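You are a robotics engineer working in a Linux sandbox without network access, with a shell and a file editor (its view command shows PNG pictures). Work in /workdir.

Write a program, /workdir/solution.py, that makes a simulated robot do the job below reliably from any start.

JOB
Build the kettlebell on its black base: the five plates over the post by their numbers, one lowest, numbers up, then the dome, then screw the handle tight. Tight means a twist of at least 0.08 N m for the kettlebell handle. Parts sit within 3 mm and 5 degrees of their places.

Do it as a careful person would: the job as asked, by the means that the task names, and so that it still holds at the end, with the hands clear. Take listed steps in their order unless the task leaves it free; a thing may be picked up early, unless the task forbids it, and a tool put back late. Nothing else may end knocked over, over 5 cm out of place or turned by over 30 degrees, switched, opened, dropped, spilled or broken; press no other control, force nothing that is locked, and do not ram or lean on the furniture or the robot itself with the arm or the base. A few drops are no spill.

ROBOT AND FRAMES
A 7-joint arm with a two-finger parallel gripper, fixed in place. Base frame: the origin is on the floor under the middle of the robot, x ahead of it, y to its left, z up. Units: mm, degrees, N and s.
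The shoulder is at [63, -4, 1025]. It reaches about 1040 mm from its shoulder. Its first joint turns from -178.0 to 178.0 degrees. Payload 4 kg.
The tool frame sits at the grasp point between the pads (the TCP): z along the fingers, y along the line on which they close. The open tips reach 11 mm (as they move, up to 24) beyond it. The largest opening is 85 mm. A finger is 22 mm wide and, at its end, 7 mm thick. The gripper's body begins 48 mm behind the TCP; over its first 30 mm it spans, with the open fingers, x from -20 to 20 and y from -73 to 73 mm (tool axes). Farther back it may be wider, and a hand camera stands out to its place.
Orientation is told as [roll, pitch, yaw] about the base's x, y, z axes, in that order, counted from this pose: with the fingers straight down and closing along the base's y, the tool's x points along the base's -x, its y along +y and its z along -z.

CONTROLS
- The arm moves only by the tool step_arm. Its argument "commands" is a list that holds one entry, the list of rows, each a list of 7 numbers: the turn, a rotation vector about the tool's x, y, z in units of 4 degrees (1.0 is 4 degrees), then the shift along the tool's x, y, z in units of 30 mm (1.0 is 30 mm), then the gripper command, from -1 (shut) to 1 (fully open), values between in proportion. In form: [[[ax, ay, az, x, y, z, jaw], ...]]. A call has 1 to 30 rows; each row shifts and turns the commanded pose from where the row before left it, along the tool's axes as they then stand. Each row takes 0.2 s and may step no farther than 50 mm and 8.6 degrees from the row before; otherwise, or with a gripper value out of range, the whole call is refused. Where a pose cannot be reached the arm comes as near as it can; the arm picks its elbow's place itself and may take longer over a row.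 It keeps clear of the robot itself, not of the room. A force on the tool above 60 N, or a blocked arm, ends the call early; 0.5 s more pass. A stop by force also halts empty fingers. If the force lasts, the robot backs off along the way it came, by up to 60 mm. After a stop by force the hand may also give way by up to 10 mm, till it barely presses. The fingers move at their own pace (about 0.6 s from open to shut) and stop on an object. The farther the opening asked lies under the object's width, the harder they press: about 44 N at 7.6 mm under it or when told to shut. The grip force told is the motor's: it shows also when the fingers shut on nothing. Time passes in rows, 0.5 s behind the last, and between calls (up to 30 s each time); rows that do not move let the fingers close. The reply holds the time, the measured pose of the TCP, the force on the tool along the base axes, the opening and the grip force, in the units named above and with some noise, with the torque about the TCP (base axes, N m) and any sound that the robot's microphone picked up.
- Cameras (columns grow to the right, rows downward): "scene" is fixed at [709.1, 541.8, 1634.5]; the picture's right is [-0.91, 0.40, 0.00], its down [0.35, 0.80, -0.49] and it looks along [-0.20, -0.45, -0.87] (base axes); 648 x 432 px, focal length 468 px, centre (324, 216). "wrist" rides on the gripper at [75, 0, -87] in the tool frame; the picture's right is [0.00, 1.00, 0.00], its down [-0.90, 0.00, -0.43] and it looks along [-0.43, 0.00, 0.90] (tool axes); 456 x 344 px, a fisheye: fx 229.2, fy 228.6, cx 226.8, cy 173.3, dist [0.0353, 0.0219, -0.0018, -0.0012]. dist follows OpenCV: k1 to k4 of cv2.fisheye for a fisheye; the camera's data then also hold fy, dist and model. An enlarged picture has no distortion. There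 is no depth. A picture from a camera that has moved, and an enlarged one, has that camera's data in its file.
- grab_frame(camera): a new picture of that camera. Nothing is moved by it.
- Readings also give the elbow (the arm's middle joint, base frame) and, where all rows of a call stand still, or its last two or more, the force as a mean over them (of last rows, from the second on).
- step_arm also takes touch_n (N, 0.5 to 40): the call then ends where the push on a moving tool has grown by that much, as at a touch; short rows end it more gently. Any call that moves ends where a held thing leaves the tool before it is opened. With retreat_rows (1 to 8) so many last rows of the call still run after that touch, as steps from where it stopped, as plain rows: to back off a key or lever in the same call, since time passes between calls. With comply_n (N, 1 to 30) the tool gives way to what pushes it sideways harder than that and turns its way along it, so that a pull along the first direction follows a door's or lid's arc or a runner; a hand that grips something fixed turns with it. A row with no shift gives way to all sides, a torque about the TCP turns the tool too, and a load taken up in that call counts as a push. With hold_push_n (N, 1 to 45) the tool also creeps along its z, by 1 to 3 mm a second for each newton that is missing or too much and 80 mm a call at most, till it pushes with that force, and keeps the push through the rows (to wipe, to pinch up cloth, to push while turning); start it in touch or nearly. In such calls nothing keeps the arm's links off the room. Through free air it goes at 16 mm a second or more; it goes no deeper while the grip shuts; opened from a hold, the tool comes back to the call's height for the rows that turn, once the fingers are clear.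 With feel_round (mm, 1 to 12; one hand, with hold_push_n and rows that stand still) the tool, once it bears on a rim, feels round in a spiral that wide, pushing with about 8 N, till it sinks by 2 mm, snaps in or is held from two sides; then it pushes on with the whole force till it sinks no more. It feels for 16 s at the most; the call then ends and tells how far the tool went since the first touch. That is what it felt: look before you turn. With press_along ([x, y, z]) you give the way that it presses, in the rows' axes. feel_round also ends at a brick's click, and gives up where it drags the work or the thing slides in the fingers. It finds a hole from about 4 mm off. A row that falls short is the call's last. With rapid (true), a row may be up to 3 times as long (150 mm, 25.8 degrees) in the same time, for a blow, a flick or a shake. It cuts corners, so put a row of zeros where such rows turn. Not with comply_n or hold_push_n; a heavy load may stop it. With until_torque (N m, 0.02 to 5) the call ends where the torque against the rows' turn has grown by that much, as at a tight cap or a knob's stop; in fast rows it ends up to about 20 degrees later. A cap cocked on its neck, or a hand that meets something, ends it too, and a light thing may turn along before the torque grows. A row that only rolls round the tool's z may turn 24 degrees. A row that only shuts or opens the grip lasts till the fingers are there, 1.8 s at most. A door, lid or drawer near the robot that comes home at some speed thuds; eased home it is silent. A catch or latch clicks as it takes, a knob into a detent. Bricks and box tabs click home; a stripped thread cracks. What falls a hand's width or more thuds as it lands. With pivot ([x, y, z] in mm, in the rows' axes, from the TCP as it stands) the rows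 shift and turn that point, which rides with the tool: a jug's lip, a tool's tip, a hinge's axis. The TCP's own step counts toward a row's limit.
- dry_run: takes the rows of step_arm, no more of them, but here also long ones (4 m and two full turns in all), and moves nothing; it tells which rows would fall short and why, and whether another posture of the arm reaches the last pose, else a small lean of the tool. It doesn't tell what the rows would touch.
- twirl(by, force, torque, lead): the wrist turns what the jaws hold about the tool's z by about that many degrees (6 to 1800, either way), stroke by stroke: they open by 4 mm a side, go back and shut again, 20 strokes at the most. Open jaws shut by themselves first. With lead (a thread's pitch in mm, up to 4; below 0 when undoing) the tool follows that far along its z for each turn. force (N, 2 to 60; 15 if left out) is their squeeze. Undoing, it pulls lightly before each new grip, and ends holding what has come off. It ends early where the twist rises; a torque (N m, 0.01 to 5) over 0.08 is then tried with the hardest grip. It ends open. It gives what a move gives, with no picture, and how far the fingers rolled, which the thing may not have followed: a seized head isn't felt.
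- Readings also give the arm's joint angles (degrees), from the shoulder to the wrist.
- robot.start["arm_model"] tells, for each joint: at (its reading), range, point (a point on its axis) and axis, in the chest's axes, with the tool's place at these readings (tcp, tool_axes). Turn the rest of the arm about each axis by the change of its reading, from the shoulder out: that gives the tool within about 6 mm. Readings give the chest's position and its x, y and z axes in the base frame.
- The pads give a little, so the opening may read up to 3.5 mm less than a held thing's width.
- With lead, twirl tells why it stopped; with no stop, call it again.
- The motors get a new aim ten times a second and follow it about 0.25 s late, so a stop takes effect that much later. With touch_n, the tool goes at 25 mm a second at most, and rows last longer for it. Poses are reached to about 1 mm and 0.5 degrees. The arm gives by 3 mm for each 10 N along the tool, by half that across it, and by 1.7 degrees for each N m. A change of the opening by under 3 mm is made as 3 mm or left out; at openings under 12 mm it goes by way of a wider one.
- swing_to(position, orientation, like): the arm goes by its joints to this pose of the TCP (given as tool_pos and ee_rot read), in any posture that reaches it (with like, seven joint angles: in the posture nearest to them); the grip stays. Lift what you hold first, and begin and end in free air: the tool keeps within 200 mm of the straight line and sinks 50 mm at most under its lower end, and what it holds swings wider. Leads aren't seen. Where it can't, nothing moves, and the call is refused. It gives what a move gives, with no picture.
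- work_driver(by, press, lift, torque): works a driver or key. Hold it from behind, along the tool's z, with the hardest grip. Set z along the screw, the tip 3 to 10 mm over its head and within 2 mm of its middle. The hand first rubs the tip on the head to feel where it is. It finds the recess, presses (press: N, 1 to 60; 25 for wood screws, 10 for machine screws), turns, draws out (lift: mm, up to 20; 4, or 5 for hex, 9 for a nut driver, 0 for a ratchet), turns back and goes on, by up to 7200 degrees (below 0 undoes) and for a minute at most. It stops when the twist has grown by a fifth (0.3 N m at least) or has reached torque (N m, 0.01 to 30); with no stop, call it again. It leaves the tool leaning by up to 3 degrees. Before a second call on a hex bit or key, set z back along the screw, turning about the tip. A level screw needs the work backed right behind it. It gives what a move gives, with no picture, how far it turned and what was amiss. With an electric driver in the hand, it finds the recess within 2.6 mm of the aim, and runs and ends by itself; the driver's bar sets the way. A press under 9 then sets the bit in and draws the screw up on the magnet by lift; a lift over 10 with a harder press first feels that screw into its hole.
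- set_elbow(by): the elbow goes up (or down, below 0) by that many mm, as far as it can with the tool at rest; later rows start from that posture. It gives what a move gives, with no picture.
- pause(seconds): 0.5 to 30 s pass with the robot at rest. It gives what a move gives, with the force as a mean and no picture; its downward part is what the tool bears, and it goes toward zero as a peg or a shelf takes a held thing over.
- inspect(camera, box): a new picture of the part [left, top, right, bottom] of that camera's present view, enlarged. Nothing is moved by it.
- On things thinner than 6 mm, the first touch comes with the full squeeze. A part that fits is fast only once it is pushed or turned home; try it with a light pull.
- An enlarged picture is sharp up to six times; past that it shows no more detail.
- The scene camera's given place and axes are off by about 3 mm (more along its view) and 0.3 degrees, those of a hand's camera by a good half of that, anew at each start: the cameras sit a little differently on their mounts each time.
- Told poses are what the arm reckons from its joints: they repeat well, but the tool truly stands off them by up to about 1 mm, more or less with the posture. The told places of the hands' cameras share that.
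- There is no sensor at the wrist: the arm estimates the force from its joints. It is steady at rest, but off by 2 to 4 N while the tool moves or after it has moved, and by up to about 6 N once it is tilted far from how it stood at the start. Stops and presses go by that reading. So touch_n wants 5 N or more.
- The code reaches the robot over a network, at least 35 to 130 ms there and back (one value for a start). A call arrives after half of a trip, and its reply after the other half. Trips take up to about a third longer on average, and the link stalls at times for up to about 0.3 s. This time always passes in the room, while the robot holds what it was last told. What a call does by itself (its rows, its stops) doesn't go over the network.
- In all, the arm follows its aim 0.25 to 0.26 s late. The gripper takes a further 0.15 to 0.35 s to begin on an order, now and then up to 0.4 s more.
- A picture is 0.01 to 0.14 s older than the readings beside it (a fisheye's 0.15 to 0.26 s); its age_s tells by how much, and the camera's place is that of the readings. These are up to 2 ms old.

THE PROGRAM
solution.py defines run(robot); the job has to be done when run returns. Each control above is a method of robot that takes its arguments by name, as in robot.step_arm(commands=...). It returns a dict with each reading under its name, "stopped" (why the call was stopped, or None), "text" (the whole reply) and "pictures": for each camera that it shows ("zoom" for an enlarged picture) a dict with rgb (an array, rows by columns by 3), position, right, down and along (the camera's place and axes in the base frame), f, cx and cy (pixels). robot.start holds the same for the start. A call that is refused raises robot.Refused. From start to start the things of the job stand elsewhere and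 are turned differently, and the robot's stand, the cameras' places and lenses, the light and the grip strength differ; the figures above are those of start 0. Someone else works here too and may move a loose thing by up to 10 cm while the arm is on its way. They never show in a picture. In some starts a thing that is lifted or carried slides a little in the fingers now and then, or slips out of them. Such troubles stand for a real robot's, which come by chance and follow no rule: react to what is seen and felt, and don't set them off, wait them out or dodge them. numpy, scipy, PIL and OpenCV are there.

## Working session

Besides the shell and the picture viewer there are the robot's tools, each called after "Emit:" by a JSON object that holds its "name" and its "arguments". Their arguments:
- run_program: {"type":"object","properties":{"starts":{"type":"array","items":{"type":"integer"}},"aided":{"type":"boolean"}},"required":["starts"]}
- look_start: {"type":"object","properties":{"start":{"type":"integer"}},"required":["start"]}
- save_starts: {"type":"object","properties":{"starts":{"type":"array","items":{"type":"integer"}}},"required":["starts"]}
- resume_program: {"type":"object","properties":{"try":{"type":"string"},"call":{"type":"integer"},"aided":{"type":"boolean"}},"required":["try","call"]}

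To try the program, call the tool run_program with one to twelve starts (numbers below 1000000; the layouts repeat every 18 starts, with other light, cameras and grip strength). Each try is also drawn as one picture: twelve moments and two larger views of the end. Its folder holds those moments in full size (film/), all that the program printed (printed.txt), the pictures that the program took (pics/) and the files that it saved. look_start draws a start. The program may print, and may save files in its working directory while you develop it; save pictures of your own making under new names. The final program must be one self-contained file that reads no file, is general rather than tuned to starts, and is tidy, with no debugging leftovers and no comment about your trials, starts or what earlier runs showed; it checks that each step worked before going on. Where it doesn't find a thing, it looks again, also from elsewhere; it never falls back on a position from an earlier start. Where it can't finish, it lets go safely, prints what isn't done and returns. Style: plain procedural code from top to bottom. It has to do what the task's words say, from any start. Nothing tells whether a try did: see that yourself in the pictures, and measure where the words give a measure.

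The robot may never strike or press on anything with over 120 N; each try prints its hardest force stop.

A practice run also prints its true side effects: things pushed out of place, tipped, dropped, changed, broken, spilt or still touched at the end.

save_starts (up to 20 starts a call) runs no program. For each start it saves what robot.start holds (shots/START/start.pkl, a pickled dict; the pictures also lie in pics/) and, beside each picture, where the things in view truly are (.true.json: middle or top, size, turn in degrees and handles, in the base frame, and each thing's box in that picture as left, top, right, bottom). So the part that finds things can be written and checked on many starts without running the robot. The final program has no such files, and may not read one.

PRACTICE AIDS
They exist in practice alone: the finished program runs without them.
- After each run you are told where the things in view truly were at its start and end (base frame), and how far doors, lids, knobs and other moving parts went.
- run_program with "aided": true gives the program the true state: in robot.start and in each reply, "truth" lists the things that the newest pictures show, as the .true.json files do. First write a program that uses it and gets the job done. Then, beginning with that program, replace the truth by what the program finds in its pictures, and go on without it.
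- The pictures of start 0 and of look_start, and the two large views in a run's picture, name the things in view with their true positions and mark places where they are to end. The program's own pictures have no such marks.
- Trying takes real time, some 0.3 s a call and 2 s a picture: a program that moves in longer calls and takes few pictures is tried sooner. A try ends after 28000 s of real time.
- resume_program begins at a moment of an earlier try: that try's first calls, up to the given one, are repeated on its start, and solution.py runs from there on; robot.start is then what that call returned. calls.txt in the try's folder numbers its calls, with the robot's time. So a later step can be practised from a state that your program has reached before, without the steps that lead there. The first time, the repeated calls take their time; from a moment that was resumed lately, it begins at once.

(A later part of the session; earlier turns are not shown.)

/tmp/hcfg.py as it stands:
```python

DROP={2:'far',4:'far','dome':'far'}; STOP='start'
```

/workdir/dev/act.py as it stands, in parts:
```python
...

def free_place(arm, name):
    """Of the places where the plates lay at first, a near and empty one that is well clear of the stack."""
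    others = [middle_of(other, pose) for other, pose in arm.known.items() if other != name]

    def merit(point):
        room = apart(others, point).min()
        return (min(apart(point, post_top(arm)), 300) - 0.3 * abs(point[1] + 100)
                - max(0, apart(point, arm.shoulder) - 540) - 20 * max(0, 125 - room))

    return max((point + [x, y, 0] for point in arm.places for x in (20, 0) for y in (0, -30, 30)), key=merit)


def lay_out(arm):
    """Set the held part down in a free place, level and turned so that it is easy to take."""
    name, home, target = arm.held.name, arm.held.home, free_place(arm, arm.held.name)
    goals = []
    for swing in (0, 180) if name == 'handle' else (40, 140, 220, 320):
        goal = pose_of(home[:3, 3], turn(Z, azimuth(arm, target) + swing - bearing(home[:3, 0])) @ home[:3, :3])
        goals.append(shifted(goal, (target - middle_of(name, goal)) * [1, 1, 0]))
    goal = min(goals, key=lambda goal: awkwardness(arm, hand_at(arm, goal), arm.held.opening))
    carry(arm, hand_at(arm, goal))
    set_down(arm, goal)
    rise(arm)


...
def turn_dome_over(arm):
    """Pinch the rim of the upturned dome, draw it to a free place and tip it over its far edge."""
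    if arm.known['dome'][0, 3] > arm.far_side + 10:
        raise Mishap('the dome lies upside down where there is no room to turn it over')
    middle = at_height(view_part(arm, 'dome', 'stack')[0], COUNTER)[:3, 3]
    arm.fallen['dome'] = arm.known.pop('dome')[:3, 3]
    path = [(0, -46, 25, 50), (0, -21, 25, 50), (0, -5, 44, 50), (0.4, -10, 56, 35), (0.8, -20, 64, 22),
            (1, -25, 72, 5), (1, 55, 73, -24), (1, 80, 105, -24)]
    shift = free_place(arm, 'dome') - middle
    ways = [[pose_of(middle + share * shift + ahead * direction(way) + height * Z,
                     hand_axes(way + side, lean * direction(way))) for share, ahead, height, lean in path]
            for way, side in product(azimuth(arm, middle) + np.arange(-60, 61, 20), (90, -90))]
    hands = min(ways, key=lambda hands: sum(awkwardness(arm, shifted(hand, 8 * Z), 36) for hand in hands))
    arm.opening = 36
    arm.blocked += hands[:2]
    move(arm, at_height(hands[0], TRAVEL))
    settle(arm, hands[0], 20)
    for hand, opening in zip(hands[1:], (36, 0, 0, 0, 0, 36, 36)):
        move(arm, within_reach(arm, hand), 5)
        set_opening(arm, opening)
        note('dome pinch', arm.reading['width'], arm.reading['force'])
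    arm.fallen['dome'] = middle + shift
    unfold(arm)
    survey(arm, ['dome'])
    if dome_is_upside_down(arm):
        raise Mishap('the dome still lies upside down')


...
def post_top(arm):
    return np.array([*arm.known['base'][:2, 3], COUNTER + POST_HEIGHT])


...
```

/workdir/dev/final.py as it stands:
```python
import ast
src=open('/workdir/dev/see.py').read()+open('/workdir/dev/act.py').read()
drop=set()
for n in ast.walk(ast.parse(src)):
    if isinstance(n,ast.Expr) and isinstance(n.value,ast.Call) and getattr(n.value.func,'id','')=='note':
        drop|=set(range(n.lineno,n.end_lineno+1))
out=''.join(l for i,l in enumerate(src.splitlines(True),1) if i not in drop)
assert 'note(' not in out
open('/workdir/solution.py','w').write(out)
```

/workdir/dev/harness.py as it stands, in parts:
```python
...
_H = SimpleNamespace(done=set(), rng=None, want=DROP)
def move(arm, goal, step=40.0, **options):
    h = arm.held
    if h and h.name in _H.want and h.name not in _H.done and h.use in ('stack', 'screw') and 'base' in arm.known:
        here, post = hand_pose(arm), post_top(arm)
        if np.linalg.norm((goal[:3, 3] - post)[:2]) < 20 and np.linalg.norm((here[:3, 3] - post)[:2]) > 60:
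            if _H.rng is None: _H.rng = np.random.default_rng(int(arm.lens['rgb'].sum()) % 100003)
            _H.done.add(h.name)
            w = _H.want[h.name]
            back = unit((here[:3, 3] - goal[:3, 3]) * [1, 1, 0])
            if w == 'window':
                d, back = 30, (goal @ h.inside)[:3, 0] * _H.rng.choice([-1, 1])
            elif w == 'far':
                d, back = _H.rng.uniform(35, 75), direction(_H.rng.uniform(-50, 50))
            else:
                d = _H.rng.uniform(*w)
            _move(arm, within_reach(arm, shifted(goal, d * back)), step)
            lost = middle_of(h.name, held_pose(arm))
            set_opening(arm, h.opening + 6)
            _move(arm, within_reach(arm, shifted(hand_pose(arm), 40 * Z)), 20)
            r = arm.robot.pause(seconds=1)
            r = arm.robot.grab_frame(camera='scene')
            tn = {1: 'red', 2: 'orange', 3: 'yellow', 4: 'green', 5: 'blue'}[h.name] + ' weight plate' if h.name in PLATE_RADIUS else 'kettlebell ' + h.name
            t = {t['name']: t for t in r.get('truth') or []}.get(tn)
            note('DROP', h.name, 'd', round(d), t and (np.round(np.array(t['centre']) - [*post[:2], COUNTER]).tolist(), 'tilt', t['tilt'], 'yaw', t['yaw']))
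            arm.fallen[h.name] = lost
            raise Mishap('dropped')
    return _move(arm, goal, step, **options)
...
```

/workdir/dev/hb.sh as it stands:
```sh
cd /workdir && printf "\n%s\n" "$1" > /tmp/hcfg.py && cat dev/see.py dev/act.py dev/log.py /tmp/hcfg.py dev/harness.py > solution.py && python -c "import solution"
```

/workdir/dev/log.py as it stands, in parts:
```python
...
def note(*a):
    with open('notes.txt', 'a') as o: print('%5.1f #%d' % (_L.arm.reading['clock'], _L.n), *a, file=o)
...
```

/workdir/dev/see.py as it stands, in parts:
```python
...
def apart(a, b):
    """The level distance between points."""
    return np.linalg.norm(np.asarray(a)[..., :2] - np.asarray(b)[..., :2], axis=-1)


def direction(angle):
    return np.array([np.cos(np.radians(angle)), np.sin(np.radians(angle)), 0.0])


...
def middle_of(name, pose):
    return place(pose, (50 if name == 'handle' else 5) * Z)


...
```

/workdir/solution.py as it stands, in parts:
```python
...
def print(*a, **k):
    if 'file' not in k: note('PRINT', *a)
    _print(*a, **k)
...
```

```bash
cd /workdir; cp dev/final_v2.py solution.py; grep -n -A45 "DROP dome" runs/051_start171/notes.txt | cut -c1-190
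```

```text
137:384.5 #61 DROP dome d 63 ([126.0, 99.0, 14.0], 'tilt', 177, 'yaw', -94.0)
138-384.5 #61 PRINT put on the dome: dropped
139-391.5 #63 search dome 0.38 [750. 179. 765.]
140-391.5 #65 lead dome [757. 185. 775.] True 0.64 (array([749. , 177.9, 790.9]), 5)
141-391.5 #66 lead dome [729. 169. 802.] True 0.62 (array([749.2, 178. , 790.3]), 5)
142-391.5 #67 lead dome [689. 161. 870.] True 0.57 (array([748.3, 177.6, 792.1]), 4)
143-401.8 #68 look dome 25 0.82 (array([749.2, 177.4, 789.3]), 1)
144-411.6 #68 dome pinch 36.4 [-1.3, 0.3, 3.7]
145-415.1 #68 dome pinch 11.6 [-1.9, 0.0, 3.1]
146-421.9 #68 PRINT put on the dome: stopped in row 30: the held thing left the tool; the commanded pose is now the measured one
147-429.7 #70 search dome 0.44 [744.  79. 765.]
148-429.7 #72 lead dome [733.  77. 775.] True 0.56 (array([725.2,  77.5, 785. ]), 5)
149-429.7 #73 lead dome [877. 313. 876.] True 0.4 (array([908.5, 324.3, 879.2]), 79)
150-429.7 #74 lead dome [833. 313. 870.] True 0.33 (array([894.3, 376.6, 786.6]), 55)
151-438.2 #76 search dome 0.46 [747.  91. 765.]
152-438.2 #78 lead dome [749.  89. 775.] True 0.51 (array([731. ,  80.6, 784. ]), 2)
153-438.2 #79 lead dome [681.  49. 837.] True 0.43 (array([702.3,  66.8, 812.5]), 4)
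154-438.2 #80 lead dome [717.  57. 802.] True 0.55 (array([729.1,  79.6, 786.1]), 2)
155-438.2 #81 lead dome [737. 301. 876.] True 0.33 (array([779.4, 308.4, 832.3]), 7)
156-450.1 #83 search dome 0.58 [ 810. -350.  765.]
157-450.1 #85 lead dome [709.  81. 786.] True 0.54 (array([727.3,  76.3, 786.6]), 1)
158-450.1 #86 lead dome [749.  69. 775.] True 0.53 (array([726.4,  76.5, 787.4]), 1)
159-450.1 #87 lead dome [681. 101. 837.] True 0.45 (array([710.1,  81.7, 802.9]), 3)
160-450.1 #88 lead dome [633. 121. 876.] True 0.37 (array([685.6,  92.7, 823.2]), 9)
161-461.1 #90 search dome 0.39 [738.  89. 765.]
162-461.1 #92 lead dome [725.  77. 775.] True 0.58 (array([725.1,  78. , 785.5]), 3)
163-461.1 #93 lead dome [697.  61. 802.] True 0.57 (array([724.9,  77.6, 786.9]), 2)
164-461.1 #94 lead dome [769. 293. 876.] True 0.4 (array([769.8, 310.2, 872.6]), 72)
165-461.1 #95 lead dome [805. 313. 837.] True 0.43 (array([771.1, 313.8, 869.7]), 72)
166-471.8 #97 search dome 0.38 [723.  78. 765.]
167-471.8 #99 lead dome [729.  73. 775.] True 0.57 (array([724.2,  76.2, 787.5]), 1)
168-471.8 #100 lead dome [701.  93. 802.] True 0.52 (array([724.8,  75.9, 786.3]), 1)
169-471.8 #101 lead dome [693. 113. 870.] True 0.51 (array([724.5,  75.4, 785.5]), 1)
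170-471.8 #101 PRINT put on the dome: cannot find ['dome']
171-483.0 #103 search dome 0.41 [744.  78. 765.]
172-483.0 #105 lead dome [733.  77. 775.] True 0.57 (array([725.2,  76.8, 788.8]), 1)
173-483.0 #106 lead dome [865. 313. 870.] True 0.43 (array([906.8, 332.3, 875.7]), 67)
174-483.0 #107 lead dome [797. 313. 870.] True 0.36 (array([780.6, 364.6, 865.7]), 68)
175-491.5 #109 search dome 0.39 [747.  90. 765.]
176-491.5 #111 lead dome [749.  89. 775.] True 0.54 (array([728.6,  79.4, 785.6]), 1)
177-491.5 #112 lead dome [681.  49. 837.] True 0.44 (array([702.1,  66.7, 812. ]), 4)
178-491.5 #113 lead dome [717.  57. 802.] True 0.53 (array([730.2,  80. , 784.2]), 2)
179-491.5 #114 lead dome [741. 301. 876.] True 0.37 (array([769.1, 343.4, 872.4]), 74)
180-502.4 #116 search dome 0.41 [747.  69. 765.]
181-502.4 #118 lead dome [749.  69. 775.] True 0.51 (array([726.2,  76.4, 787.6]), 1)
182-502.4 #119 lead dome [709.  81. 786.] True 0.5 (array([727.5,  76. , 786.2]), 1)
```

View /workdir/runs/051_start171/film.png

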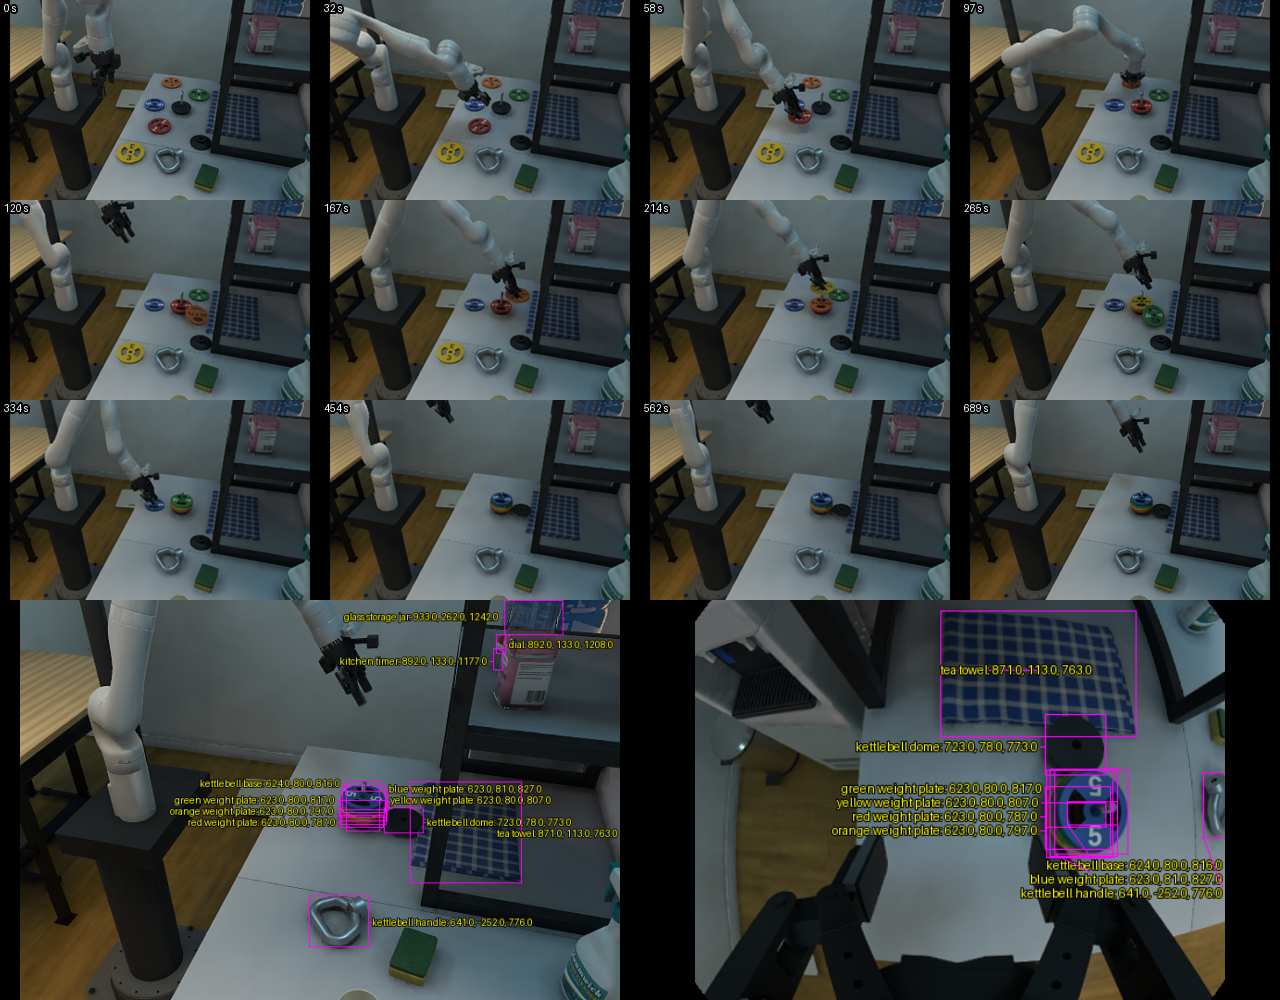

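```bash
cd /workdir; cp dev/act.py dev/act_v9.py; python - <<'E'
p='dev/act.py'; s=open(p).read()
old=s[s.index('def free_place('):s.index('def lay_out(')]
new='''def free_place(arm, name, source=None):
    """Of the places where the plates lay at first, a near and empty one that is well clear of the stack.

    source is a point from which the part is to be drawn there along the counter, past the other parts.
    """
    others = [middle_of(other, pose) for other, pose in arm.known.items() if other != name]

    def merit(point):
        room = apart(others, point).min()
        passing = np.inf if source is None else apart(np.linspace(source, point, 20)[:, None], others).min()
        return (min(apart(point, post_top(arm)), 300) - 0.3 * abs(point[1] + 100)
                - max(0, apart(point, arm.shoulder) - 540) - 20 * max(0, 125 - room) - 20 * max(0, 120 - passing))

    return max((point + [x, y, 0] for point in arm.places for x in (20, 0) for y in (0, -30, 30)), key=merit)


'''
s=s.replace(old,new)
old="    shift = free_place(arm, 'dome') - middle\n"
assert s.count(old)==1
s=s.replace(old,"    shift = free_place(arm, 'dome', middle) - middle\n    note('drag', np.round(middle), np.round(middle + shift), np.round(post_top(arm)))\n")
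open(p,'w').write(s)
p='dev/harness.py'; s=open(p).read()
if "'any'" not in s:
    s=s.replace("            else:\n                d = _H.rng.uniform(*w)","            elif w == 'any':\n                d, back = _H.rng.uniform(25, 62), direction(_H.rng.uniform(40, 130) * _H.rng.choice([-1, 1]))\n            else:\n                d = _H.rng.uniform(*w)")
open(p,'w').write(s)
E
sh dev/hb.sh "DROP={'dome':'any'}; STOP='start'"
```

```text
(no output)
```

Emit:
{"name": "run_program", "arguments": {"starts": [162,163,164,165,167,168,169,170,171,172,173,175], "aided": true}}

```text
start 162: the program ran to its end; ended at 283 s after 191 calls; force stops 0; side effects: none; picture: runs/052_start162/film.png
truly, at the start (base frame, mm): kettlebell base middle [674.0, 41.0, 816.0], turned 17.0 degrees; red weight plate middle [540.0, -15.0, 765.0], turned -79.0 degrees; orange weight plate middle [535.0, 317.0, 765.0], turned -15.0 degrees; yellow weight plate middle [550.0, -184.0, 765.0], turned -102.0 degrees; green weight plate middle [681.0, 318.0, 765.0], turned 94.0 degrees; blue weight plate middle [625.0, 182.0, 765.0], turned 1.0 degrees; kettlebell dome middle [687.0, -85.0, 773.0], turned -179.0 degrees; kettlebell handle middle [759.0, -201.0, 776.0], turned 159.0 degrees
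truly, at the end (base frame, mm): kettlebell base middle [674.0, 41.0, 816.0], turned 17.0 degrees; red weight plate middle [675.0, 40.0, 787.0], turned -87.0 degrees; orange weight plate middle [675.0, 41.0, 797.0], turned -86.0 degrees; yellow weight plate middle [675.0, 41.0, 807.0], turned -87.0 degrees; green weight plate middle [674.0, 42.0, 817.0], turned 93.0 degrees; blue weight plate middle [674.0, 41.0, 827.0], turned -86.0 degrees; kettlebell dome middle [675.0, 41.0, 845.0], turned -140.0 degrees; kettlebell handle middle [759.0, -201.0, 776.0], turned 159.0 degrees; top left drawer unit drawer middle [689.0, 100.0, 648.0], slid to 0.0 (shut 0.0, open 455.0); tea towel middle [921.0, 113.0, 763.0], its own corners [[807.0, -54.0, 761.0], [811.0, -53.0, 763.0], [810.0, -46.0, 764.0], [810.0, -41.0, 766.0]], 26% lying open; tea tin middle [952.0, -28.0, 1216.0], turned -80.0 degrees; sponge middle [840.0, -310.0, 776.0]
truly, parts that move: top left drawer unit drawer slides from 0 (shut) to 455 (open) mm: 0 at the start, 0 to 0 on the way, 0 at the end; second left drawer unit drawer slides from 0 (shut) to 455 (open) mm: 0 at the start, 0 to 0 on the way, 0 at the end; third left drawer unit drawer slides from 0 (shut) to 455 (open) mm: 0 at the start, 0 to 0 on the way, 0 at the end
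put on the dome: dropped
Not done: start the handle on its thread, screw the handle tight, move the hand clear

start 163: the program ran to its end; ended at 395 s after 244 calls; force stops 0; side effects: none; picture: runs/052_start163/film.png
truly, at the start (base frame, mm): kettlebell base middle [638.0, 78.0, 816.0], turned 77.0 degrees; red weight plate middle [452.0, -105.0, 765.0], turned -121.0 degrees; orange weight plate middle [396.0, 262.0, 765.0], turned -102.0 degrees; yellow weight plate middle [458.0, -270.0, 765.0], turned -104.0 degrees; green weight plate middle [602.0, 242.0, 765.0], turned 66.0 degrees; blue weight plate middle [439.0, 91.0, 765.0], turned -59.0 degrees; kettlebell dome middle [605.0, -140.0, 773.0], turned -73.0 degrees; kettlebell handle middle [615.0, -227.0, 776.0], turned -170.0 degrees; kitchen timer middle [842.0, 83.0, 1177.0], turned -90.0 degrees; dial middle [842.0, 83.0, 1208.0], turned to 0.0 degrees (shut 0.0, open 355.0)
truly, at the end (base frame, mm): kettlebell base middle [638.0, 77.0, 816.0], turned 77.0 degrees; red weight plate middle [638.0, 77.0, 787.0], turned -83.0 degrees; orange weight plate middle [639.0, 77.0, 797.0], turned -82.0 degrees; yellow weight plate middle [638.0, 77.0, 807.0], turned -83.0 degrees; green weight plate middle [638.0, 78.0, 817.0], turned 97.0 degrees; blue weight plate middle [638.0, 78.0, 827.0], turned -83.0 degrees; kettlebell dome middle [638.0, 78.0, 845.0], turned 98.0 degrees; kettlebell handle middle [616.0, -227.0, 776.0], turned -170.0 degrees; tea towel middle [783.0, 91.0, 763.0], its own corners [[706.0, -95.0, 761.0], [710.0, -92.0, 763.0], [708.0, -86.0, 764.0], [707.0, -81.0, 766.0]], 26% lying open; top left drawer unit drawer middle [589.0, 50.0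, 648.0], slid to 0.0 (shut 0.0, open 455.0); kitchen timer middle [842.0, 83.0, 1177.0], turned -90.0 degrees; dial middle [842.0, 83.0, 1208.0], turned to 0.0 degrees (shut 0.0, open 355.0); tea tin middle [852.0, -78.0, 1216.0], turned -80.0 degrees; second left drawer unit drawer middle [589.0, 50.0, 519.0], slid to 0.0 (shut 0.0, open 455.0); glass storage jar middle [883.0, 212.0, 1242.0], turned 3.0 degrees; lid middle [852.0, -78.0, 1267.0], turned -80.0 degrees
truly, parts that move: dial turns from 0 (shut) to 355 (open) degrees: 0 at the start, 0 to 0 on the way, 0 at the end; top left drawer unit drawer slides from 0 (shut) to 455 (open) mm: 0 at the start, 0 to 0 on the way, 0 at the end; second left drawer unit drawer slides from 0 (shut) to 455 (open) mm: 0 at the start, 0 to 0 on the way, 0 at the end; third left drawer unit drawer slides from 0 (shut) to 455 (open) mm: 0 at the start, 0 to 0 on the way, 0 at the end
put on the dome: dropped
Not done: start the handle on its thread, screw the handle tight, move the hand clear

start 164: the program ran to its end; ended at 365 s after 242 calls; force stops 0; side effects: none; picture: runs/052_start164/film.png
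truly, at the start (base frame, mm): kettlebell base middle [697.0, 101.0, 816.0], turned 12.0 degrees; red weight plate middle [553.0, 33.0, 765.0], turned -101.0 degrees; orange weight plate middle [551.0, 325.0, 765.0], turned 87.0 degrees; yellow weight plate middle [527.0, -158.0, 765.0], turned 33.0 degrees; green weight plate middle [704.0, 288.0, 765.0], turned -136.0 degrees; blue weight plate middle [547.0, 186.0, 765.0], turned 112.0 degrees; kettlebell dome middle [731.0, -25.0, 773.0], turned -84.0 degrees; kettlebell handle middle [713.0, -178.0, 776.0], turned 88.0 degrees
truly, at the end (base frame, mm): kettlebell base middle [697.0, 101.0, 816.0], turned 12.0 degrees; red weight plate middle [697.0, 101.0, 787.0], turned -82.0 degrees; orange weight plate middle [697.0, 101.0, 797.0], turned 98.0 degrees; yellow weight plate middle [696.0, 101.0, 807.0], turned 99.0 degrees; green weight plate middle [696.0, 102.0, 817.0], turned -81.0 degrees; blue weight plate middle [696.0, 102.0, 827.0], turned 99.0 degrees; kettlebell dome middle [696.0, 101.0, 845.0], turned -149.0 degrees; kettlebell handle middle [713.0, -178.0, 776.0], turned 88.0 degrees; top left drawer unit drawer middle [689.0, 150.0, 648.0], slid to 0.0 (shut 0.0, open 455.0); tea towel middle [921.0, 163.0, 763.0], its own corners [[807.0, -4.0, 761.0], [811.0, -3.0, 763.0], [810.0, 4.0, 764.0], [810.0, 9.0, 766.0]], 26% lying open; kitchen timer middle [942.0, 183.0, 1177.0], turned -90.0 degrees; dial middle [942.0, 183.0, 1208.0], turned to 0.0 degrees (shut 0.0, open 355.0); second left drawer unit drawer middle [689.0, 150.0, 519.0], slid to 0.0 (shut 0.0, open 455.0); sponge middle [840.0, -260.0, 776.0]
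truly, parts that move: top left drawer unit drawer slides from 0 (shut) to 455 (open) mm: 0 at the start, 0 to 0 on the way, 0 at the end; second left drawer unit drawer slides from 0 (shut) to 455 (open) mm: 0 at the start, 0 to 0 on the way, 0 at the end; dial turns from 0 (shut) to 355 (open) degrees: 0 at the start, 0 to 0 on the way, 0 at the end; third left drawer unit drawer slides from 0 (shut) to 455 (open) mm: 0 at the start, 0 to 0 on the way, 0 at the end
stack plate 1: the part slipped out of the fingers
put on the dome: dropped
Not done: start the handle on its thread, screw the handle tight, move the hand clear

start 165: the program ran to its end; ended at 350 s after 228 calls; force stops 0; side effects: none; picture: runs/052_start165/film.png
truly, at the start (base frame, mm): kettlebell base middle [668.0, 101.0, 816.0], turned -64.0 degrees; red weight plate middle [518.0, -20.0, 765.0], turned 98.0 degrees; orange weight plate middle [498.0, 305.0, 765.0], turned -142.0 degrees; yellow weight plate middle [498.0, -235.0, 765.0], turned -75.0 degrees; green weight plate middle [664.0, 260.0, 765.0], turned -118.0 degrees; blue weight plate middle [460.0, 117.0, 765.0], turned 81.0 degrees; kettlebell dome middle [695.0, -50.0, 773.0], turned -74.0 degrees; kettlebell handle middle [659.0, -238.0, 776.0], turned 160.0 degrees; sponge middle [790.0, -310.0, 776.0]; used paper cup middle [720.0, -480.0, 799.0], turned -70.0 degrees
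truly, at the end (base frame, mm): kettlebell base middle [668.0, 101.0, 816.0], turned -64.0 degrees; red weight plate middle [668.0, 102.0, 787.0], turned 99.0 degrees; orange weight plate middle [667.0, 101.0, 797.0], turned 100.0 degrees; yellow weight plate middle [668.0, 101.0, 807.0], turned -81.0 degrees; green weight plate middle [668.0, 101.0, 817.0], turned -81.0 degrees; blue weight plate middle [667.0, 101.0, 827.0], turned 99.0 degrees; kettlebell dome middle [667.0, 102.0, 845.0], turned 46.0 degrees; kettlebell handle middle [659.0, -238.0, 776.0], turned 160.0 degrees; tea towel middle [871.0, 113.0, 763.0], its own corners [[757.0, -54.0, 761.0], [761.0, -53.0, 763.0], [760.0, -46.0, 764.0], [760.0, -41.0, 766.0]], 26% lying open; top left drawer unit drawer middle [639.0, 100.0, 648.0], slid to 0.0 (shut 0.0, open 455.0); kitchen timer middle [892.0, 133.0, 1177.0], turned -90.0 degrees; dial middle [892.0, 133.0, 1208.0], turned to 0.0 degrees (shut 0.0, open 355.0); second left drawer unit drawer middle [639.0, 100.0, 519.0], slid to 0.0 (shut 0.0, open 455.0); glass storage jar middle [933.0, 262.0, 1242.0], turned 3.0 degrees
truly, parts that move: top left drawer unit drawer slides from 0 (shut) to 455 (open) mm: 0 at the start, 0 to 0 on the way, 0 at the end; second left drawer unit drawer slides from 0 (shut) to 455 (open) mm: 0 at the start, 0 to 0 on the way, 0 at the end; dial turns from 0 (shut) to 355 (open) degrees: 0 at the start, 0 to 0 on the way, 0 at the end; third left drawer unit drawer slides from 0 (shut) to 455 (open) mm: 0 at the start, 0 to 0 on the way, 0 at the end
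put on the dome: dropped
Not done: start the handle on its thread, screw the handle tight, move the hand clear

start 167: the program ran to its end; ended at 363 s after 236 calls; force stops 0; side effects: none; picture: runs/052_start167/film.png
truly, at the start (base frame, mm): kettlebell base middle [637.0, 139.0, 816.0], turned -91.0 degrees; red weight plate middle [481.0, 63.0, 765.0], turned 0.0 degrees; orange weight plate middle [536.0, 381.0, 765.0], turned -103.0 degrees; yellow weight plate middle [518.0, -148.0, 765.0], turned -105.0 degrees; green weight plate middle [688.0, 266.0, 765.0], turned 10.0 degrees; blue weight plate middle [502.0, 227.0, 765.0], turned 54.0 degrees; kettlebell dome middle [610.0, -2.0, 773.0], turned -90.0 degrees; kettlebell handle middle [674.0, -146.0, 776.0], turned 93.0 degrees
truly, at the end (base frame, mm): kettlebell base middle [637.0, 139.0, 816.0], turned -91.0 degrees; red weight plate middle [636.0, 140.0, 787.0], turned -77.0 degrees; orange weight plate middle [637.0, 139.0, 797.0], turned -77.0 degrees; yellow weight plate middle [637.0, 139.0, 807.0], turned -76.0 degrees; green weight plate middle [636.0, 139.0, 817.0], turned -77.0 degrees; blue weight plate middle [637.0, 139.0, 827.0], turned 104.0 degrees; kettlebell dome middle [636.0, 139.0, 845.0], turned 175.0 degrees; kettlebell handle middle [674.0, -146.0, 776.0], turned 93.0 degrees; top left drawer unit drawer middle [639.0, 200.0, 648.0], slid to 0.0 (shut 0.0, open 455.0); tea towel middle [871.0, 213.0, 763.0], its own corners [[757.0, 46.0, 761.0], [761.0, 47.0, 763.0], [760.0, 54.0, 764.0], [760.0, 59.0, 766.0]], 26% lying open; kitchen timer middle [892.0, 232.0, 1177.0], turned -90.0 degrees; dial middle [892.0, 232.0, 1208.0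], turned to 0.0 degrees (shut 0.0, open 355.0); tea tin middle [902.0, 72.0, 1216.0], turned -80.0 degrees; sponge middle [790.0, -210.0, 776.0]; second left drawer unit drawer middle [639.0, 200.0, 519.0], slid to 0.0 (shut 0.0, open 455.0)
truly, parts that move: top left drawer unit drawer slides from 0 (shut) to 455 (open) mm: 0 at the start, 0 to 0 on the way, 0 at the end; dial turns from 0 (shut) to 355 (open) degrees: 0 at the start, 0 to 0 on the way, 0 at the end; second left drawer unit drawer slides from 0 (shut) to 455 (open) mm: 0 at the start, 0 to 0 on the way, 0 at the end; third left drawer unit drawer slides from 0 (shut) to 455 (open) mm: 0 at the start, 0 to 0 on the way, 0 at the end; left counter cupboard door turns from 0 (shut) to 108 (open) degrees: 0 at the start, 0 to 0 on the way, 0 at the end
put on the dome: dropped
Not done: start the handle on its thread, screw the handle tight, move the hand clear

start 168: the program ran to its end; ended at 289 s after 192 calls; force stops 0; side effects: none; picture: runs/052_start168/film.png
truly, at the start (base frame, mm): kettlebell base middle [579.0, 184.0, 816.0], turned 77.0 degrees; red weight plate middle [472.0, 31.0, 765.0], turned -68.0 degrees; orange weight plate middle [459.0, 367.0, 765.0], turned -115.0 degrees; yellow weight plate middle [446.0, -188.0, 765.0], turned -97.0 degrees; green weight plate middle [620.0, 337.0, 765.0], turned 165.0 degrees; blue weight plate middle [434.0, 215.0, 765.0], turned 163.0 degrees; kettlebell dome middle [641.0, 0.0, 773.0], turned -95.0 degrees; kettlebell handle middle [600.0, -177.0, 776.0], turned -171.0 degrees
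truly, at the end (base frame, mm): kettlebell base middle [579.0, 184.0, 816.0], turned 77.0 degrees; red weight plate middle [579.0, 184.0, 787.0], turned -70.0 degrees; orange weight plate middle [578.0, 183.0, 797.0], turned -70.0 degrees; yellow weight plate middle [578.0, 184.0, 807.0], turned -70.0 degrees; green weight plate middle [579.0, 185.0, 817.0], turned 110.0 degrees; blue weight plate middle [579.0, 184.0, 827.0], turned 109.0 degrees; kettlebell dome middle [578.0, 184.0, 845.0], turned -88.0 degrees; kettlebell handle middle [600.0, -177.0, 776.0], turned -171.0 degrees; tea towel middle [821.0, 163.0, 763.0], its own corners [[707.0, -4.0, 761.0], [711.0, -3.0, 763.0], [710.0, 4.0, 764.0], [710.0, 9.0, 766.0]], 26% lying open; tea tin middle [852.0, 22.0, 1216.0], turned -80.0 degrees
truly, parts that move: top left drawer unit drawer slides from 0 (shut) to 455 (open) mm: 0 at the start, 0 to 0 on the way, 0 at the end
put on the dome: dropped
Not done: start the handle on its thread, screw the handle tight, move the hand clear

start 169: the program ran to its end; ended at 338 s after 223 calls; force stops 0; side effects: none; picture: runs/052_start169/film.png
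truly, at the start (base frame, mm): kettlebell base middle [712.0, 103.0, 816.0], turned 96.0 degrees; red weight plate middle [527.0, -17.0, 765.0], turned 138.0 degrees; orange weight plate middle [545.0, 311.0, 765.0], turned -101.0 degrees; yellow weight plate middle [525.0, -203.0, 765.0], turned -147.0 degrees; green weight plate middle [725.0, 255.0, 765.0], turned 110.0 degrees; blue weight plate middle [543.0, 158.0, 765.0], turned 55.0 degrees; kettlebell dome middle [680.0, -64.0, 773.0], turned -97.0 degrees; kettlebell handle middle [689.0, -176.0, 776.0], turned -12.0 degrees
truly, at the end (base frame, mm): kettlebell base middle [641.0, 52.0, 816.0], turned 97.0 degrees; red weight plate middle [640.0, 52.0, 787.0], turned 94.0 degrees; orange weight plate middle [642.0, 52.0, 797.0], turned -85.0 degrees; yellow weight plate middle [641.0, 53.0, 807.0], turned -85.0 degrees; green weight plate middle [641.0, 52.0, 817.0], turned 95.0 degrees; blue weight plate middle [641.0, 52.0, 827.0], turned 95.0 degrees; kettlebell dome middle [640.0, 52.0, 845.0], turned 5.0 degrees; kettlebell handle middle [689.0, -176.0, 776.0], turned -12.0 degrees; tea towel middle [921.0, 113.0, 763.0], its own corners [[807.0, -54.0, 761.0], [811.0, -53.0, 763.0], [810.0, -46.0, 764.0], [810.0, -41.0, 766.0]], 26% lying open; kitchen timer middle [942.0, 132.0, 1177.0], turned -90.0 degrees; dial middle [942.0, 132.0, 1208.0], turned to 0.0 degrees (shut 0.0, open 355.0); tea tin middle [952.0, -28.0, 1216.0], turned -80.0 degrees; sponge middle [840.0, -310.0, 776.0]
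truly, parts that move: top left drawer unit drawer slides from 0 (shut) to 455 (open) mm: 0 at the start, 0 to 0 on the way, 0 at the end; second left drawer unit drawer slides from 0 (shut) to 455 (open) mm: 0 at the start, 0 to 0 on the way, 0 at the end; dial turns from 0 (shut) to 355 (open) degrees: 0 at the start, 0 to 0 on the way, 0 at the end; third left drawer unit drawer slides from 0 (shut) to 455 (open) mm: 0 at the start, 0 to 0 on the way, 0 at the end
put on the dome: dropped
Not done: start the handle on its thread, screw the handle tight, move the hand clear

start 170: the program ran to its end; ended at 425 s after 257 calls; force stops 0; side effects: none; picture: runs/052_start170/film.png
truly, at the start (base frame, mm): kettlebell base middle [632.0, 142.0, 816.0], turned -88.0 degrees; red weight plate middle [502.0, -11.0, 765.0], turned -139.0 degrees; orange weight plate middle [484.0, 354.0, 765.0], turned -79.0 degrees; yellow weight plate middle [493.0, -189.0, 765.0], turned -173.0 degrees; green weight plate middle [655.0, 322.0, 765.0], turned 30.0 degrees; blue weight plate middle [485.0, 138.0, 765.0], turned -165.0 degrees; kettlebell dome middle [670.0, -6.0, 773.0], turned 28.0 degrees; kettlebell handle middle [667.0, -176.0, 776.0], turned 9.0 degrees
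truly, at the end (base frame, mm): kettlebell base middle [632.0, 142.0, 816.0], turned -88.0 degrees; red weight plate middle [633.0, 142.0, 787.0], turned -76.0 degrees; orange weight plate middle [632.0, 142.0, 797.0], turned -76.0 degrees; yellow weight plate middle [632.0, 141.0, 807.0], turned -76.0 degrees; green weight plate middle [632.0, 142.0, 817.0], turned 103.0 degrees; blue weight plate middle [632.0, 142.0, 827.0], turned 103.0 degrees; kettlebell dome middle [631.0, 142.0, 845.0], turned 176.0 degrees; kettlebell handle middle [667.0, -176.0, 776.0], turned 9.0 degrees; top left drawer unit drawer middle [639.0, 150.0, 648.0], slid to 0.0 (shut 0.0, open 455.0); tea towel middle [871.0, 163.0, 763.0], its own corners [[757.0, -4.0, 761.0], [761.0, -3.0, 763.0], [760.0, 4.0, 764.0], [760.0, 9.0, 766.0]], 26% lying open; second left drawer unit drawer middle [639.0, 150.0, 519.0], slid to 0.0 (shut 0.0, open 455.0)
truly, parts that move: top left drawer unit drawer slides from 0 (shut) to 455 (open) mm: 0 at the start, 0 to 0 on the way, 0 at the end; second left drawer unit drawer slides from 0 (shut) to 455 (open) mm: 0 at the start, 0 to 0 on the way, 0 at the end; third left drawer unit drawer slides from 0 (shut) to 455 (open) mm: 0 at the start, 0 to 0 on the way, 0 at the end
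stack plate 5: the part slipped out of the fingers
put on the dome: dropped
put on the dome: the part slipped out of the fingers
Not done: start the handle on its thread, screw the handle tight, move the hand clear

start 171: the program ran to its end; ended at 338 s after 221 calls; force stops 0; side effects: none; picture: runs/052_start171/film.png
truly, at the start (base frame, mm): kettlebell base middle [624.0, 80.0, 816.0], turned -79.0 degrees; red weight plate middle [553.0, -65.0, 765.0], turned -26.0 degrees; orange weight plate middle [528.0, 308.0, 765.0], turned 18.0 degrees; yellow weight plate middle [481.0, -251.0, 765.0], turned -173.0 degrees; green weight plate middle [692.0, 226.0, 765.0], turned -174.0 degrees; blue weight plate middle [490.0, 85.0, 765.0], turned -84.0 degrees; kettlebell dome middle [746.0, -119.0, 773.0], turned -4.0 degrees; kettlebell handle middle [641.0, -252.0, 776.0], turned -49.0 degrees
truly, at the end (base frame, mm): kettlebell base middle [624.0, 80.0, 816.0], turned -79.0 degrees; red weight plate middle [625.0, 80.0, 787.0], turned -82.0 degrees; orange weight plate middle [625.0, 80.0, 797.0], turned -83.0 degrees; yellow weight plate middle [625.0, 80.0, 807.0], turned -82.0 degrees; green weight plate middle [624.0, 80.0, 817.0], turned 98.0 degrees; blue weight plate middle [624.0, 79.0, 827.0], turned -82.0 degrees; kettlebell dome middle [624.0, 81.0, 845.0], turned 28.0 degrees; kettlebell handle middle [641.0, -252.0, 776.0], turned -49.0 degrees; tea towel middle [871.0, 113.0, 763.0], its own corners [[757.0, -54.0, 761.0], [761.0, -53.0, 763.0], [760.0, -46.0, 764.0], [760.0, -41.0, 766.0]], 26% lying open; kitchen timer middle [892.0, 133.0, 1177.0], turned -90.0 degrees; dial middle [892.0, 133.0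, 1208.0], turned to 0.0 degrees (shut 0.0, open 355.0); tea tin middle [902.0, -28.0, 1216.0], turned -80.0 degrees
truly, parts that move: top left drawer unit drawer slides from 0 (shut) to 455 (open) mm: 0 at the start, 0 to 0 on the way, 0 at the end; second left drawer unit drawer slides from 0 (shut) to 455 (open) mm: 0 at the start, 0 to 0 on the way, 0 at the end; dial turns from 0 (shut) to 355 (open) degrees: 0 at the start, 0 to 0 on the way, 0 at the end; third left drawer unit drawer slides from 0 (shut) to 455 (open) mm: 0 at the start, 0 to 0 on the way, 0 at the end; left counter cupboard door turns from 0 (shut) to 108 (open) degrees: 0 at the start, 0 to 0 on the way, 0 at the end; spray bottle trigger turns from 0 (shut) to 20 (open) degrees: -0 at the start, -0 to -0 on the way, -0 at the end
put on the dome: dropped
Not done: start the handle on its thread, screw the handle tight, move the hand clear

start 172: the program ran to its end; ended at 300 s after 197 calls; force stops 0; side effects: none; picture: runs/052_start172/film.png
truly, at the start (base frame, mm): kettlebell base middle [681.0, 183.0, 816.0], turned -153.0 degrees; red weight plate middle [511.0, 75.0, 765.0], turned -96.0 degrees; orange weight plate middle [528.0, 395.0, 765.0], turned 36.0 degrees; yellow weight plate middle [505.0, -154.0, 765.0], turned 139.0 degrees; green weight plate middle [694.0, 343.0, 765.0], turned -83.0 degrees; blue weight plate middle [484.0, 224.0, 765.0], turned -91.0 degrees; kettlebell dome middle [650.0, 27.0, 773.0], turned 157.0 degrees; kettlebell handle middle [742.0, -112.0, 813.0], turned 0.0 degrees
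truly, at the end (base frame, mm): kettlebell base middle [681.0, 183.0, 816.0], turned -153.0 degrees; red weight plate middle [680.0, 183.0, 787.0], turned -73.0 degrees; orange weight plate middle [681.0, 183.0, 797.0], turned -74.0 degrees; yellow weight plate middle [681.0, 183.0, 807.0], turned 107.0 degrees; green weight plate middle [680.0, 183.0, 817.0], turned -73.0 degrees; blue weight plate middle [680.0, 183.0, 827.0], turned -73.0 degrees; kettlebell dome middle [680.0, 184.0, 845.0], turned 160.0 degrees; kettlebell handle middle [742.0, -112.0, 813.0], turned 0.0 degrees; tea towel middle [871.0, 213.0, 763.0], its own corners [[757.0, 46.0, 761.0], [761.0, 47.0, 763.0], [760.0, 54.0, 764.0], [760.0, 59.0, 766.0]], 26% lying open; kitchen timer middle [892.0, 232.0, 1177.0], turned -90.0 degrees; tea tin middle [902.0, 72.0, 1216.0], turned -80.0 degrees; sponge middle [790.0, -210.0, 776.0]
truly, parts that move: top left drawer unit drawer slides from 0 (shut) to 455 (open) mm: 0 at the start, 0 to 0 on the way, 0 at the end; second left drawer unit drawer slides from 0 (shut) to 455 (open) mm: 0 at the start, 0 to 0 on the way, 0 at the end; third left drawer unit drawer slides from 0 (shut) to 455 (open) mm: 0 at the start, 0 to 0 on the way, 0 at the end; left counter cupboard door turns from 0 (shut) to 108 (open) degrees: 0 at the start, 0 to 0 on the way, 0 at the end
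put on the dome: dropped
Not done: start the handle on its thread, screw the handle tight, move the hand clear

start 173: the program ran to its end; ended at 398 s after 258 calls; force stops 0; side effects: none; picture: runs/052_start173/film.png
truly, at the start (base frame, mm): kettlebell base middle [616.0, 135.0, 816.0], turned -101.0 degrees; red weight plate middle [449.0, 54.0, 765.0], turned 32.0 degrees; orange weight plate middle [441.0, 325.0, 765.0], turned -97.0 degrees; yellow weight plate middle [465.0, -151.0, 765.0], turned -139.0 degrees; green weight plate middle [645.0, 322.0, 765.0], turned 5.0 degrees; blue weight plate middle [434.0, 196.0, 765.0], turned -92.0 degrees; kettlebell dome middle [635.0, -4.0, 773.0], turned -88.0 degrees; kettlebell handle middle [647.0, -133.0, 776.0], turned 2.0 degrees; top left drawer unit drawer middle [589.0, 150.0, 648.0], slid to 0.0 (shut 0.0, open 455.0)
truly, at the end (base frame, mm): kettlebell base middle [616.0, 135.0, 816.0], turned -101.0 degrees; red weight plate middle [617.0, 135.0, 787.0], turned 104.0 degrees; orange weight plate middle [617.0, 135.0, 797.0], turned -76.0 degrees; yellow weight plate middle [616.0, 134.0, 807.0], turned -75.0 degrees; green weight plate middle [616.0, 135.0, 817.0], turned -76.0 degrees; blue weight plate middle [617.0, 134.0, 827.0], turned -77.0 degrees; kettlebell dome middle [616.0, 134.0, 845.0], turned -1.0 degrees; kettlebell handle middle [647.0, -133.0, 776.0], turned 2.0 degrees; tea towel middle [821.0, 163.0, 763.0], its own corners [[707.0, -4.0, 761.0], [711.0, -3.0, 763.0], [710.0, 4.0, 764.0], [710.0, 9.0, 766.0]], 26% lying open; top left drawer unit drawer middle [589.0, 150.0, 648.0], slid to 0.0 (shut 0.0, open 455.0); tea tin middle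 [852.0, 22.0, 1216.0], turned -80.0 degrees; second left drawer unit drawer middle [589.0, 150.0, 519.0], slid to 0.0 (shut 0.0, open 455.0); sponge middle [740.0, -260.0, 776.0]
truly, parts that move: top left drawer unit drawer slides from 0 (shut) to 455 (open) mm: 0 at the start, 0 to 0 on the way, 0 at the end; second left drawer unit drawer slides from 0 (shut) to 455 (open) mm: 0 at the start, 0 to 0 on the way, 0 at the end; third left drawer unit drawer slides from 0 (shut) to 455 (open) mm: 0 at the start, 0 to 0 on the way, 0 at the end
put on the dome: dropped
Not done: start the handle on its thread, screw the handle tight, move the hand clear

start 175: the program ran to its end; ended at 532 s after 348 calls; force stops 0; side effects: none; picture: runs/052_start175/film.png
truly, at the start (base frame, mm): kettlebell base middle [686.0, 75.0, 816.0], turned -96.0 degrees; red weight plate middle [506.0, 3.0, 765.0], turned 95.0 degrees; orange weight plate middle [555.0, 299.0, 765.0], turned -85.0 degrees; yellow weight plate middle [534.0, -238.0, 765.0], turned -46.0 degrees; green weight plate middle [709.0, 256.0, 765.0], turned 80.0 degrees; blue weight plate middle [550.0, 156.0, 765.0], turned 81.0 degrees; kettlebell dome middle [657.0, -41.0, 773.0], turned 1.0 degrees; kettlebell handle middle [710.0, -219.0, 776.0], turned 47.0 degrees
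truly, at the end (base frame, mm): kettlebell base middle [686.0, 75.0, 816.0], turned -96.0 degrees; red weight plate middle [686.0, 74.0, 787.0], turned 96.0 degrees; orange weight plate middle [686.0, 74.0, 797.0], turned -82.0 degrees; yellow weight plate middle [687.0, 75.0, 807.0], turned -83.0 degrees; green weight plate middle [686.0, 75.0, 817.0], turned 96.0 degrees; blue weight plate middle [687.0, 75.0, 827.0], turned 97.0 degrees; kettlebell dome middle [686.0, 75.0, 845.0], turned -51.0 degrees; kettlebell handle middle [710.0, -219.0, 776.0], turned 47.0 degrees; top left drawer unit drawer middle [689.0, 100.0, 648.0], slid to 0.0 (shut 0.0, open 455.0); tea towel middle [921.0, 113.0, 763.0], its own corners [[807.0, -54.0, 761.0], [811.0, -53.0, 763.0], [810.0, -46.0, 764.0], [810.0, -41.0, 766.0]], 26% lying open; second left drawer unit drawer middle [689.0, 100.0, 519.0], slid to 0.0 (shut 0.0, open 455.0); sponge middle [840.0, -310.0, 776.0]
truly, parts that move: top left drawer unit drawer slides from 0 (shut) to 455 (open) mm: 0 at the start, 0 to 0 on the way, 0 at the end; second left drawer unit drawer slides from 0 (shut) to 455 (open) mm: 0 at the start, 0 to 0 on the way, 0 at the end; third left drawer unit drawer slides from 0 (shut) to 455 (open) mm: 0 at the start, 0 to 0 on the way, 0 at the end; left counter cupboard door turns from 0 (shut) to 108 (open) degrees: 0 at the start, 0 to 0 on the way, 0 at the end
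put on the dome: dropped
put on the dome: stopped in row 10: the held thing left the tool; the commanded pose is now the measured one
put on the dome: stopped in row 12: the held thing left the tool; the commanded pose is now the measured one
put on the dome: the grip on dome failed
Not done: start the handle on its thread, screw the handle tight, move the hand clear
```

```bash
cd /workdir; grep -H -E "DROP| drag " runs/052_*/notes.txt | sed 's#runs/052_##; s#/notes.txt##' | cut -c1-150; python dev/final.py; cp solution.py dev/final_v3.py; awk 'length>120' solution.py | wc -l; python -c "import solution; print('ok')"; grep -c -E "note\(|truth|DROP|open\(" solution.py; diff dev/final_v2.py solution.py
```

```text
start162:240.2 #41 DROP dome d 41 ([-8.0, -119.0, 13.0], 'tilt', 0, 'yaw', -158.0)
start163:291.9 #44 DROP dome d 49 ([97.0, 149.0, 17.0], 'tilt', 168, 'yaw', -21.0)
start163:309.0 #51 drag [739. 227. 760.] [399. 261. 760.] [640.  77. 873.]
start164:257.8 #45 DROP dome d 26 ([-105.0, 137.0, 13.0], 'tilt', 180, 'yaw', 153.0)
start164:277.7 #50 drag [590. 236. 760.] [ 524. -156.  760.] [696. 100. 873.]
start165:250.2 #41 DROP dome d 60 ([38.0, 152.0, 13.0], 'tilt', 180, 'yaw', 31.0)
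start165:263.8 #46 drag [707. 256. 760.] [499. 336. 759.] [668. 103. 873.]
start167:269.1 #43 DROP dome d 45 ([-94.0, 165.0, 13.0], 'tilt', 180, 'yaw', 151.0)
start167:281.4 #48 drag [547. 304. 760.] [484.  33. 761.] [638. 139. 873.]
start168:240.7 #41 DROP dome d 32 ([31.0, 117.0, 13.0], 'tilt', 0, 'yaw', -74.0)
start169:240.2 #43 DROP dome d 53 ([22.0, 180.0, 13.0], 'tilt', 180, 'yaw', 72.0)
start169:253.4 #48 drag [666. 231. 760.] [548. 339. 759.] [642.  52. 873.]
start170:304.4 #47 DROP dome d 60 ([89.0, 159.0, 13.0], 'tilt', 180, 'yaw', -100.0)
start170:320.5 #54 drag [720. 299. 760.] [479. 355. 760.] [632. 141. 873.]
start171:264.2 #45 DROP dome d 28 ([49.0, 79.0, 41.0], 'tilt', 44, 'yaw', 2.0)
start172:251.2 #41 DROP dome d 38 ([21.0, 100.0, 13.0], 'tilt', 0, 'yaw', 104.0)
start173:304.4 #44 DROP dome d 27 ([-25.0, 150.0, 13.0], 'tilt', 180, 'yaw', 91.0)
start173:316.5 #49 drag [592. 288. 760.] [442. 358. 760.] [616. 136. 873.]
start175:279.4 #44 DROP dome d 57 ([21.0, 155.0, 13.0], 'tilt', 180, 'yaw', -13.0)
start175:292.9 #49 drag [708. 234. 760.] [553. 332. 760.] [686.  76. 873.]
start175:365.9 #75 drag [539. 338. 760.] [ 554. -205.  759.] [686.  76. 873.]
start175:451.0 #89 drag [ 553. -147.  760.] [ 554. -205.  759.] [686.  76. 873.]
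0
ok
0
1017,1018c1017,1021
< def free_place(arm, name):
<     """Of the places where the plates lay at first, a near and empty one that is well clear of the stack."""
---
> def free_place(arm, name, source=None):
>     """Of the places where the plates lay at first, a near and empty one that is well clear of the stack.
> 
>     source is a point from which the part is to be drawn there along the counter, past the other parts.
>     """
1022a1026
>         passing = np.inf if source is None else apart(np.linspace(source, point, 20)[:, None], others).min()
1024c1028
<                 - max(0, apart(point, arm.shoulder) - 540) - 20 * max(0, 125 - room))
---
>                 - max(0, apart(point, arm.shoulder) - 540) - 20 * max(0, 125 - room) - 20 * max(0, 120 - passing))
1077c1081
<     shift = free_place(arm, 'dome') - middle
---
>     shift = free_place(arm, 'dome', middle) - middle
```

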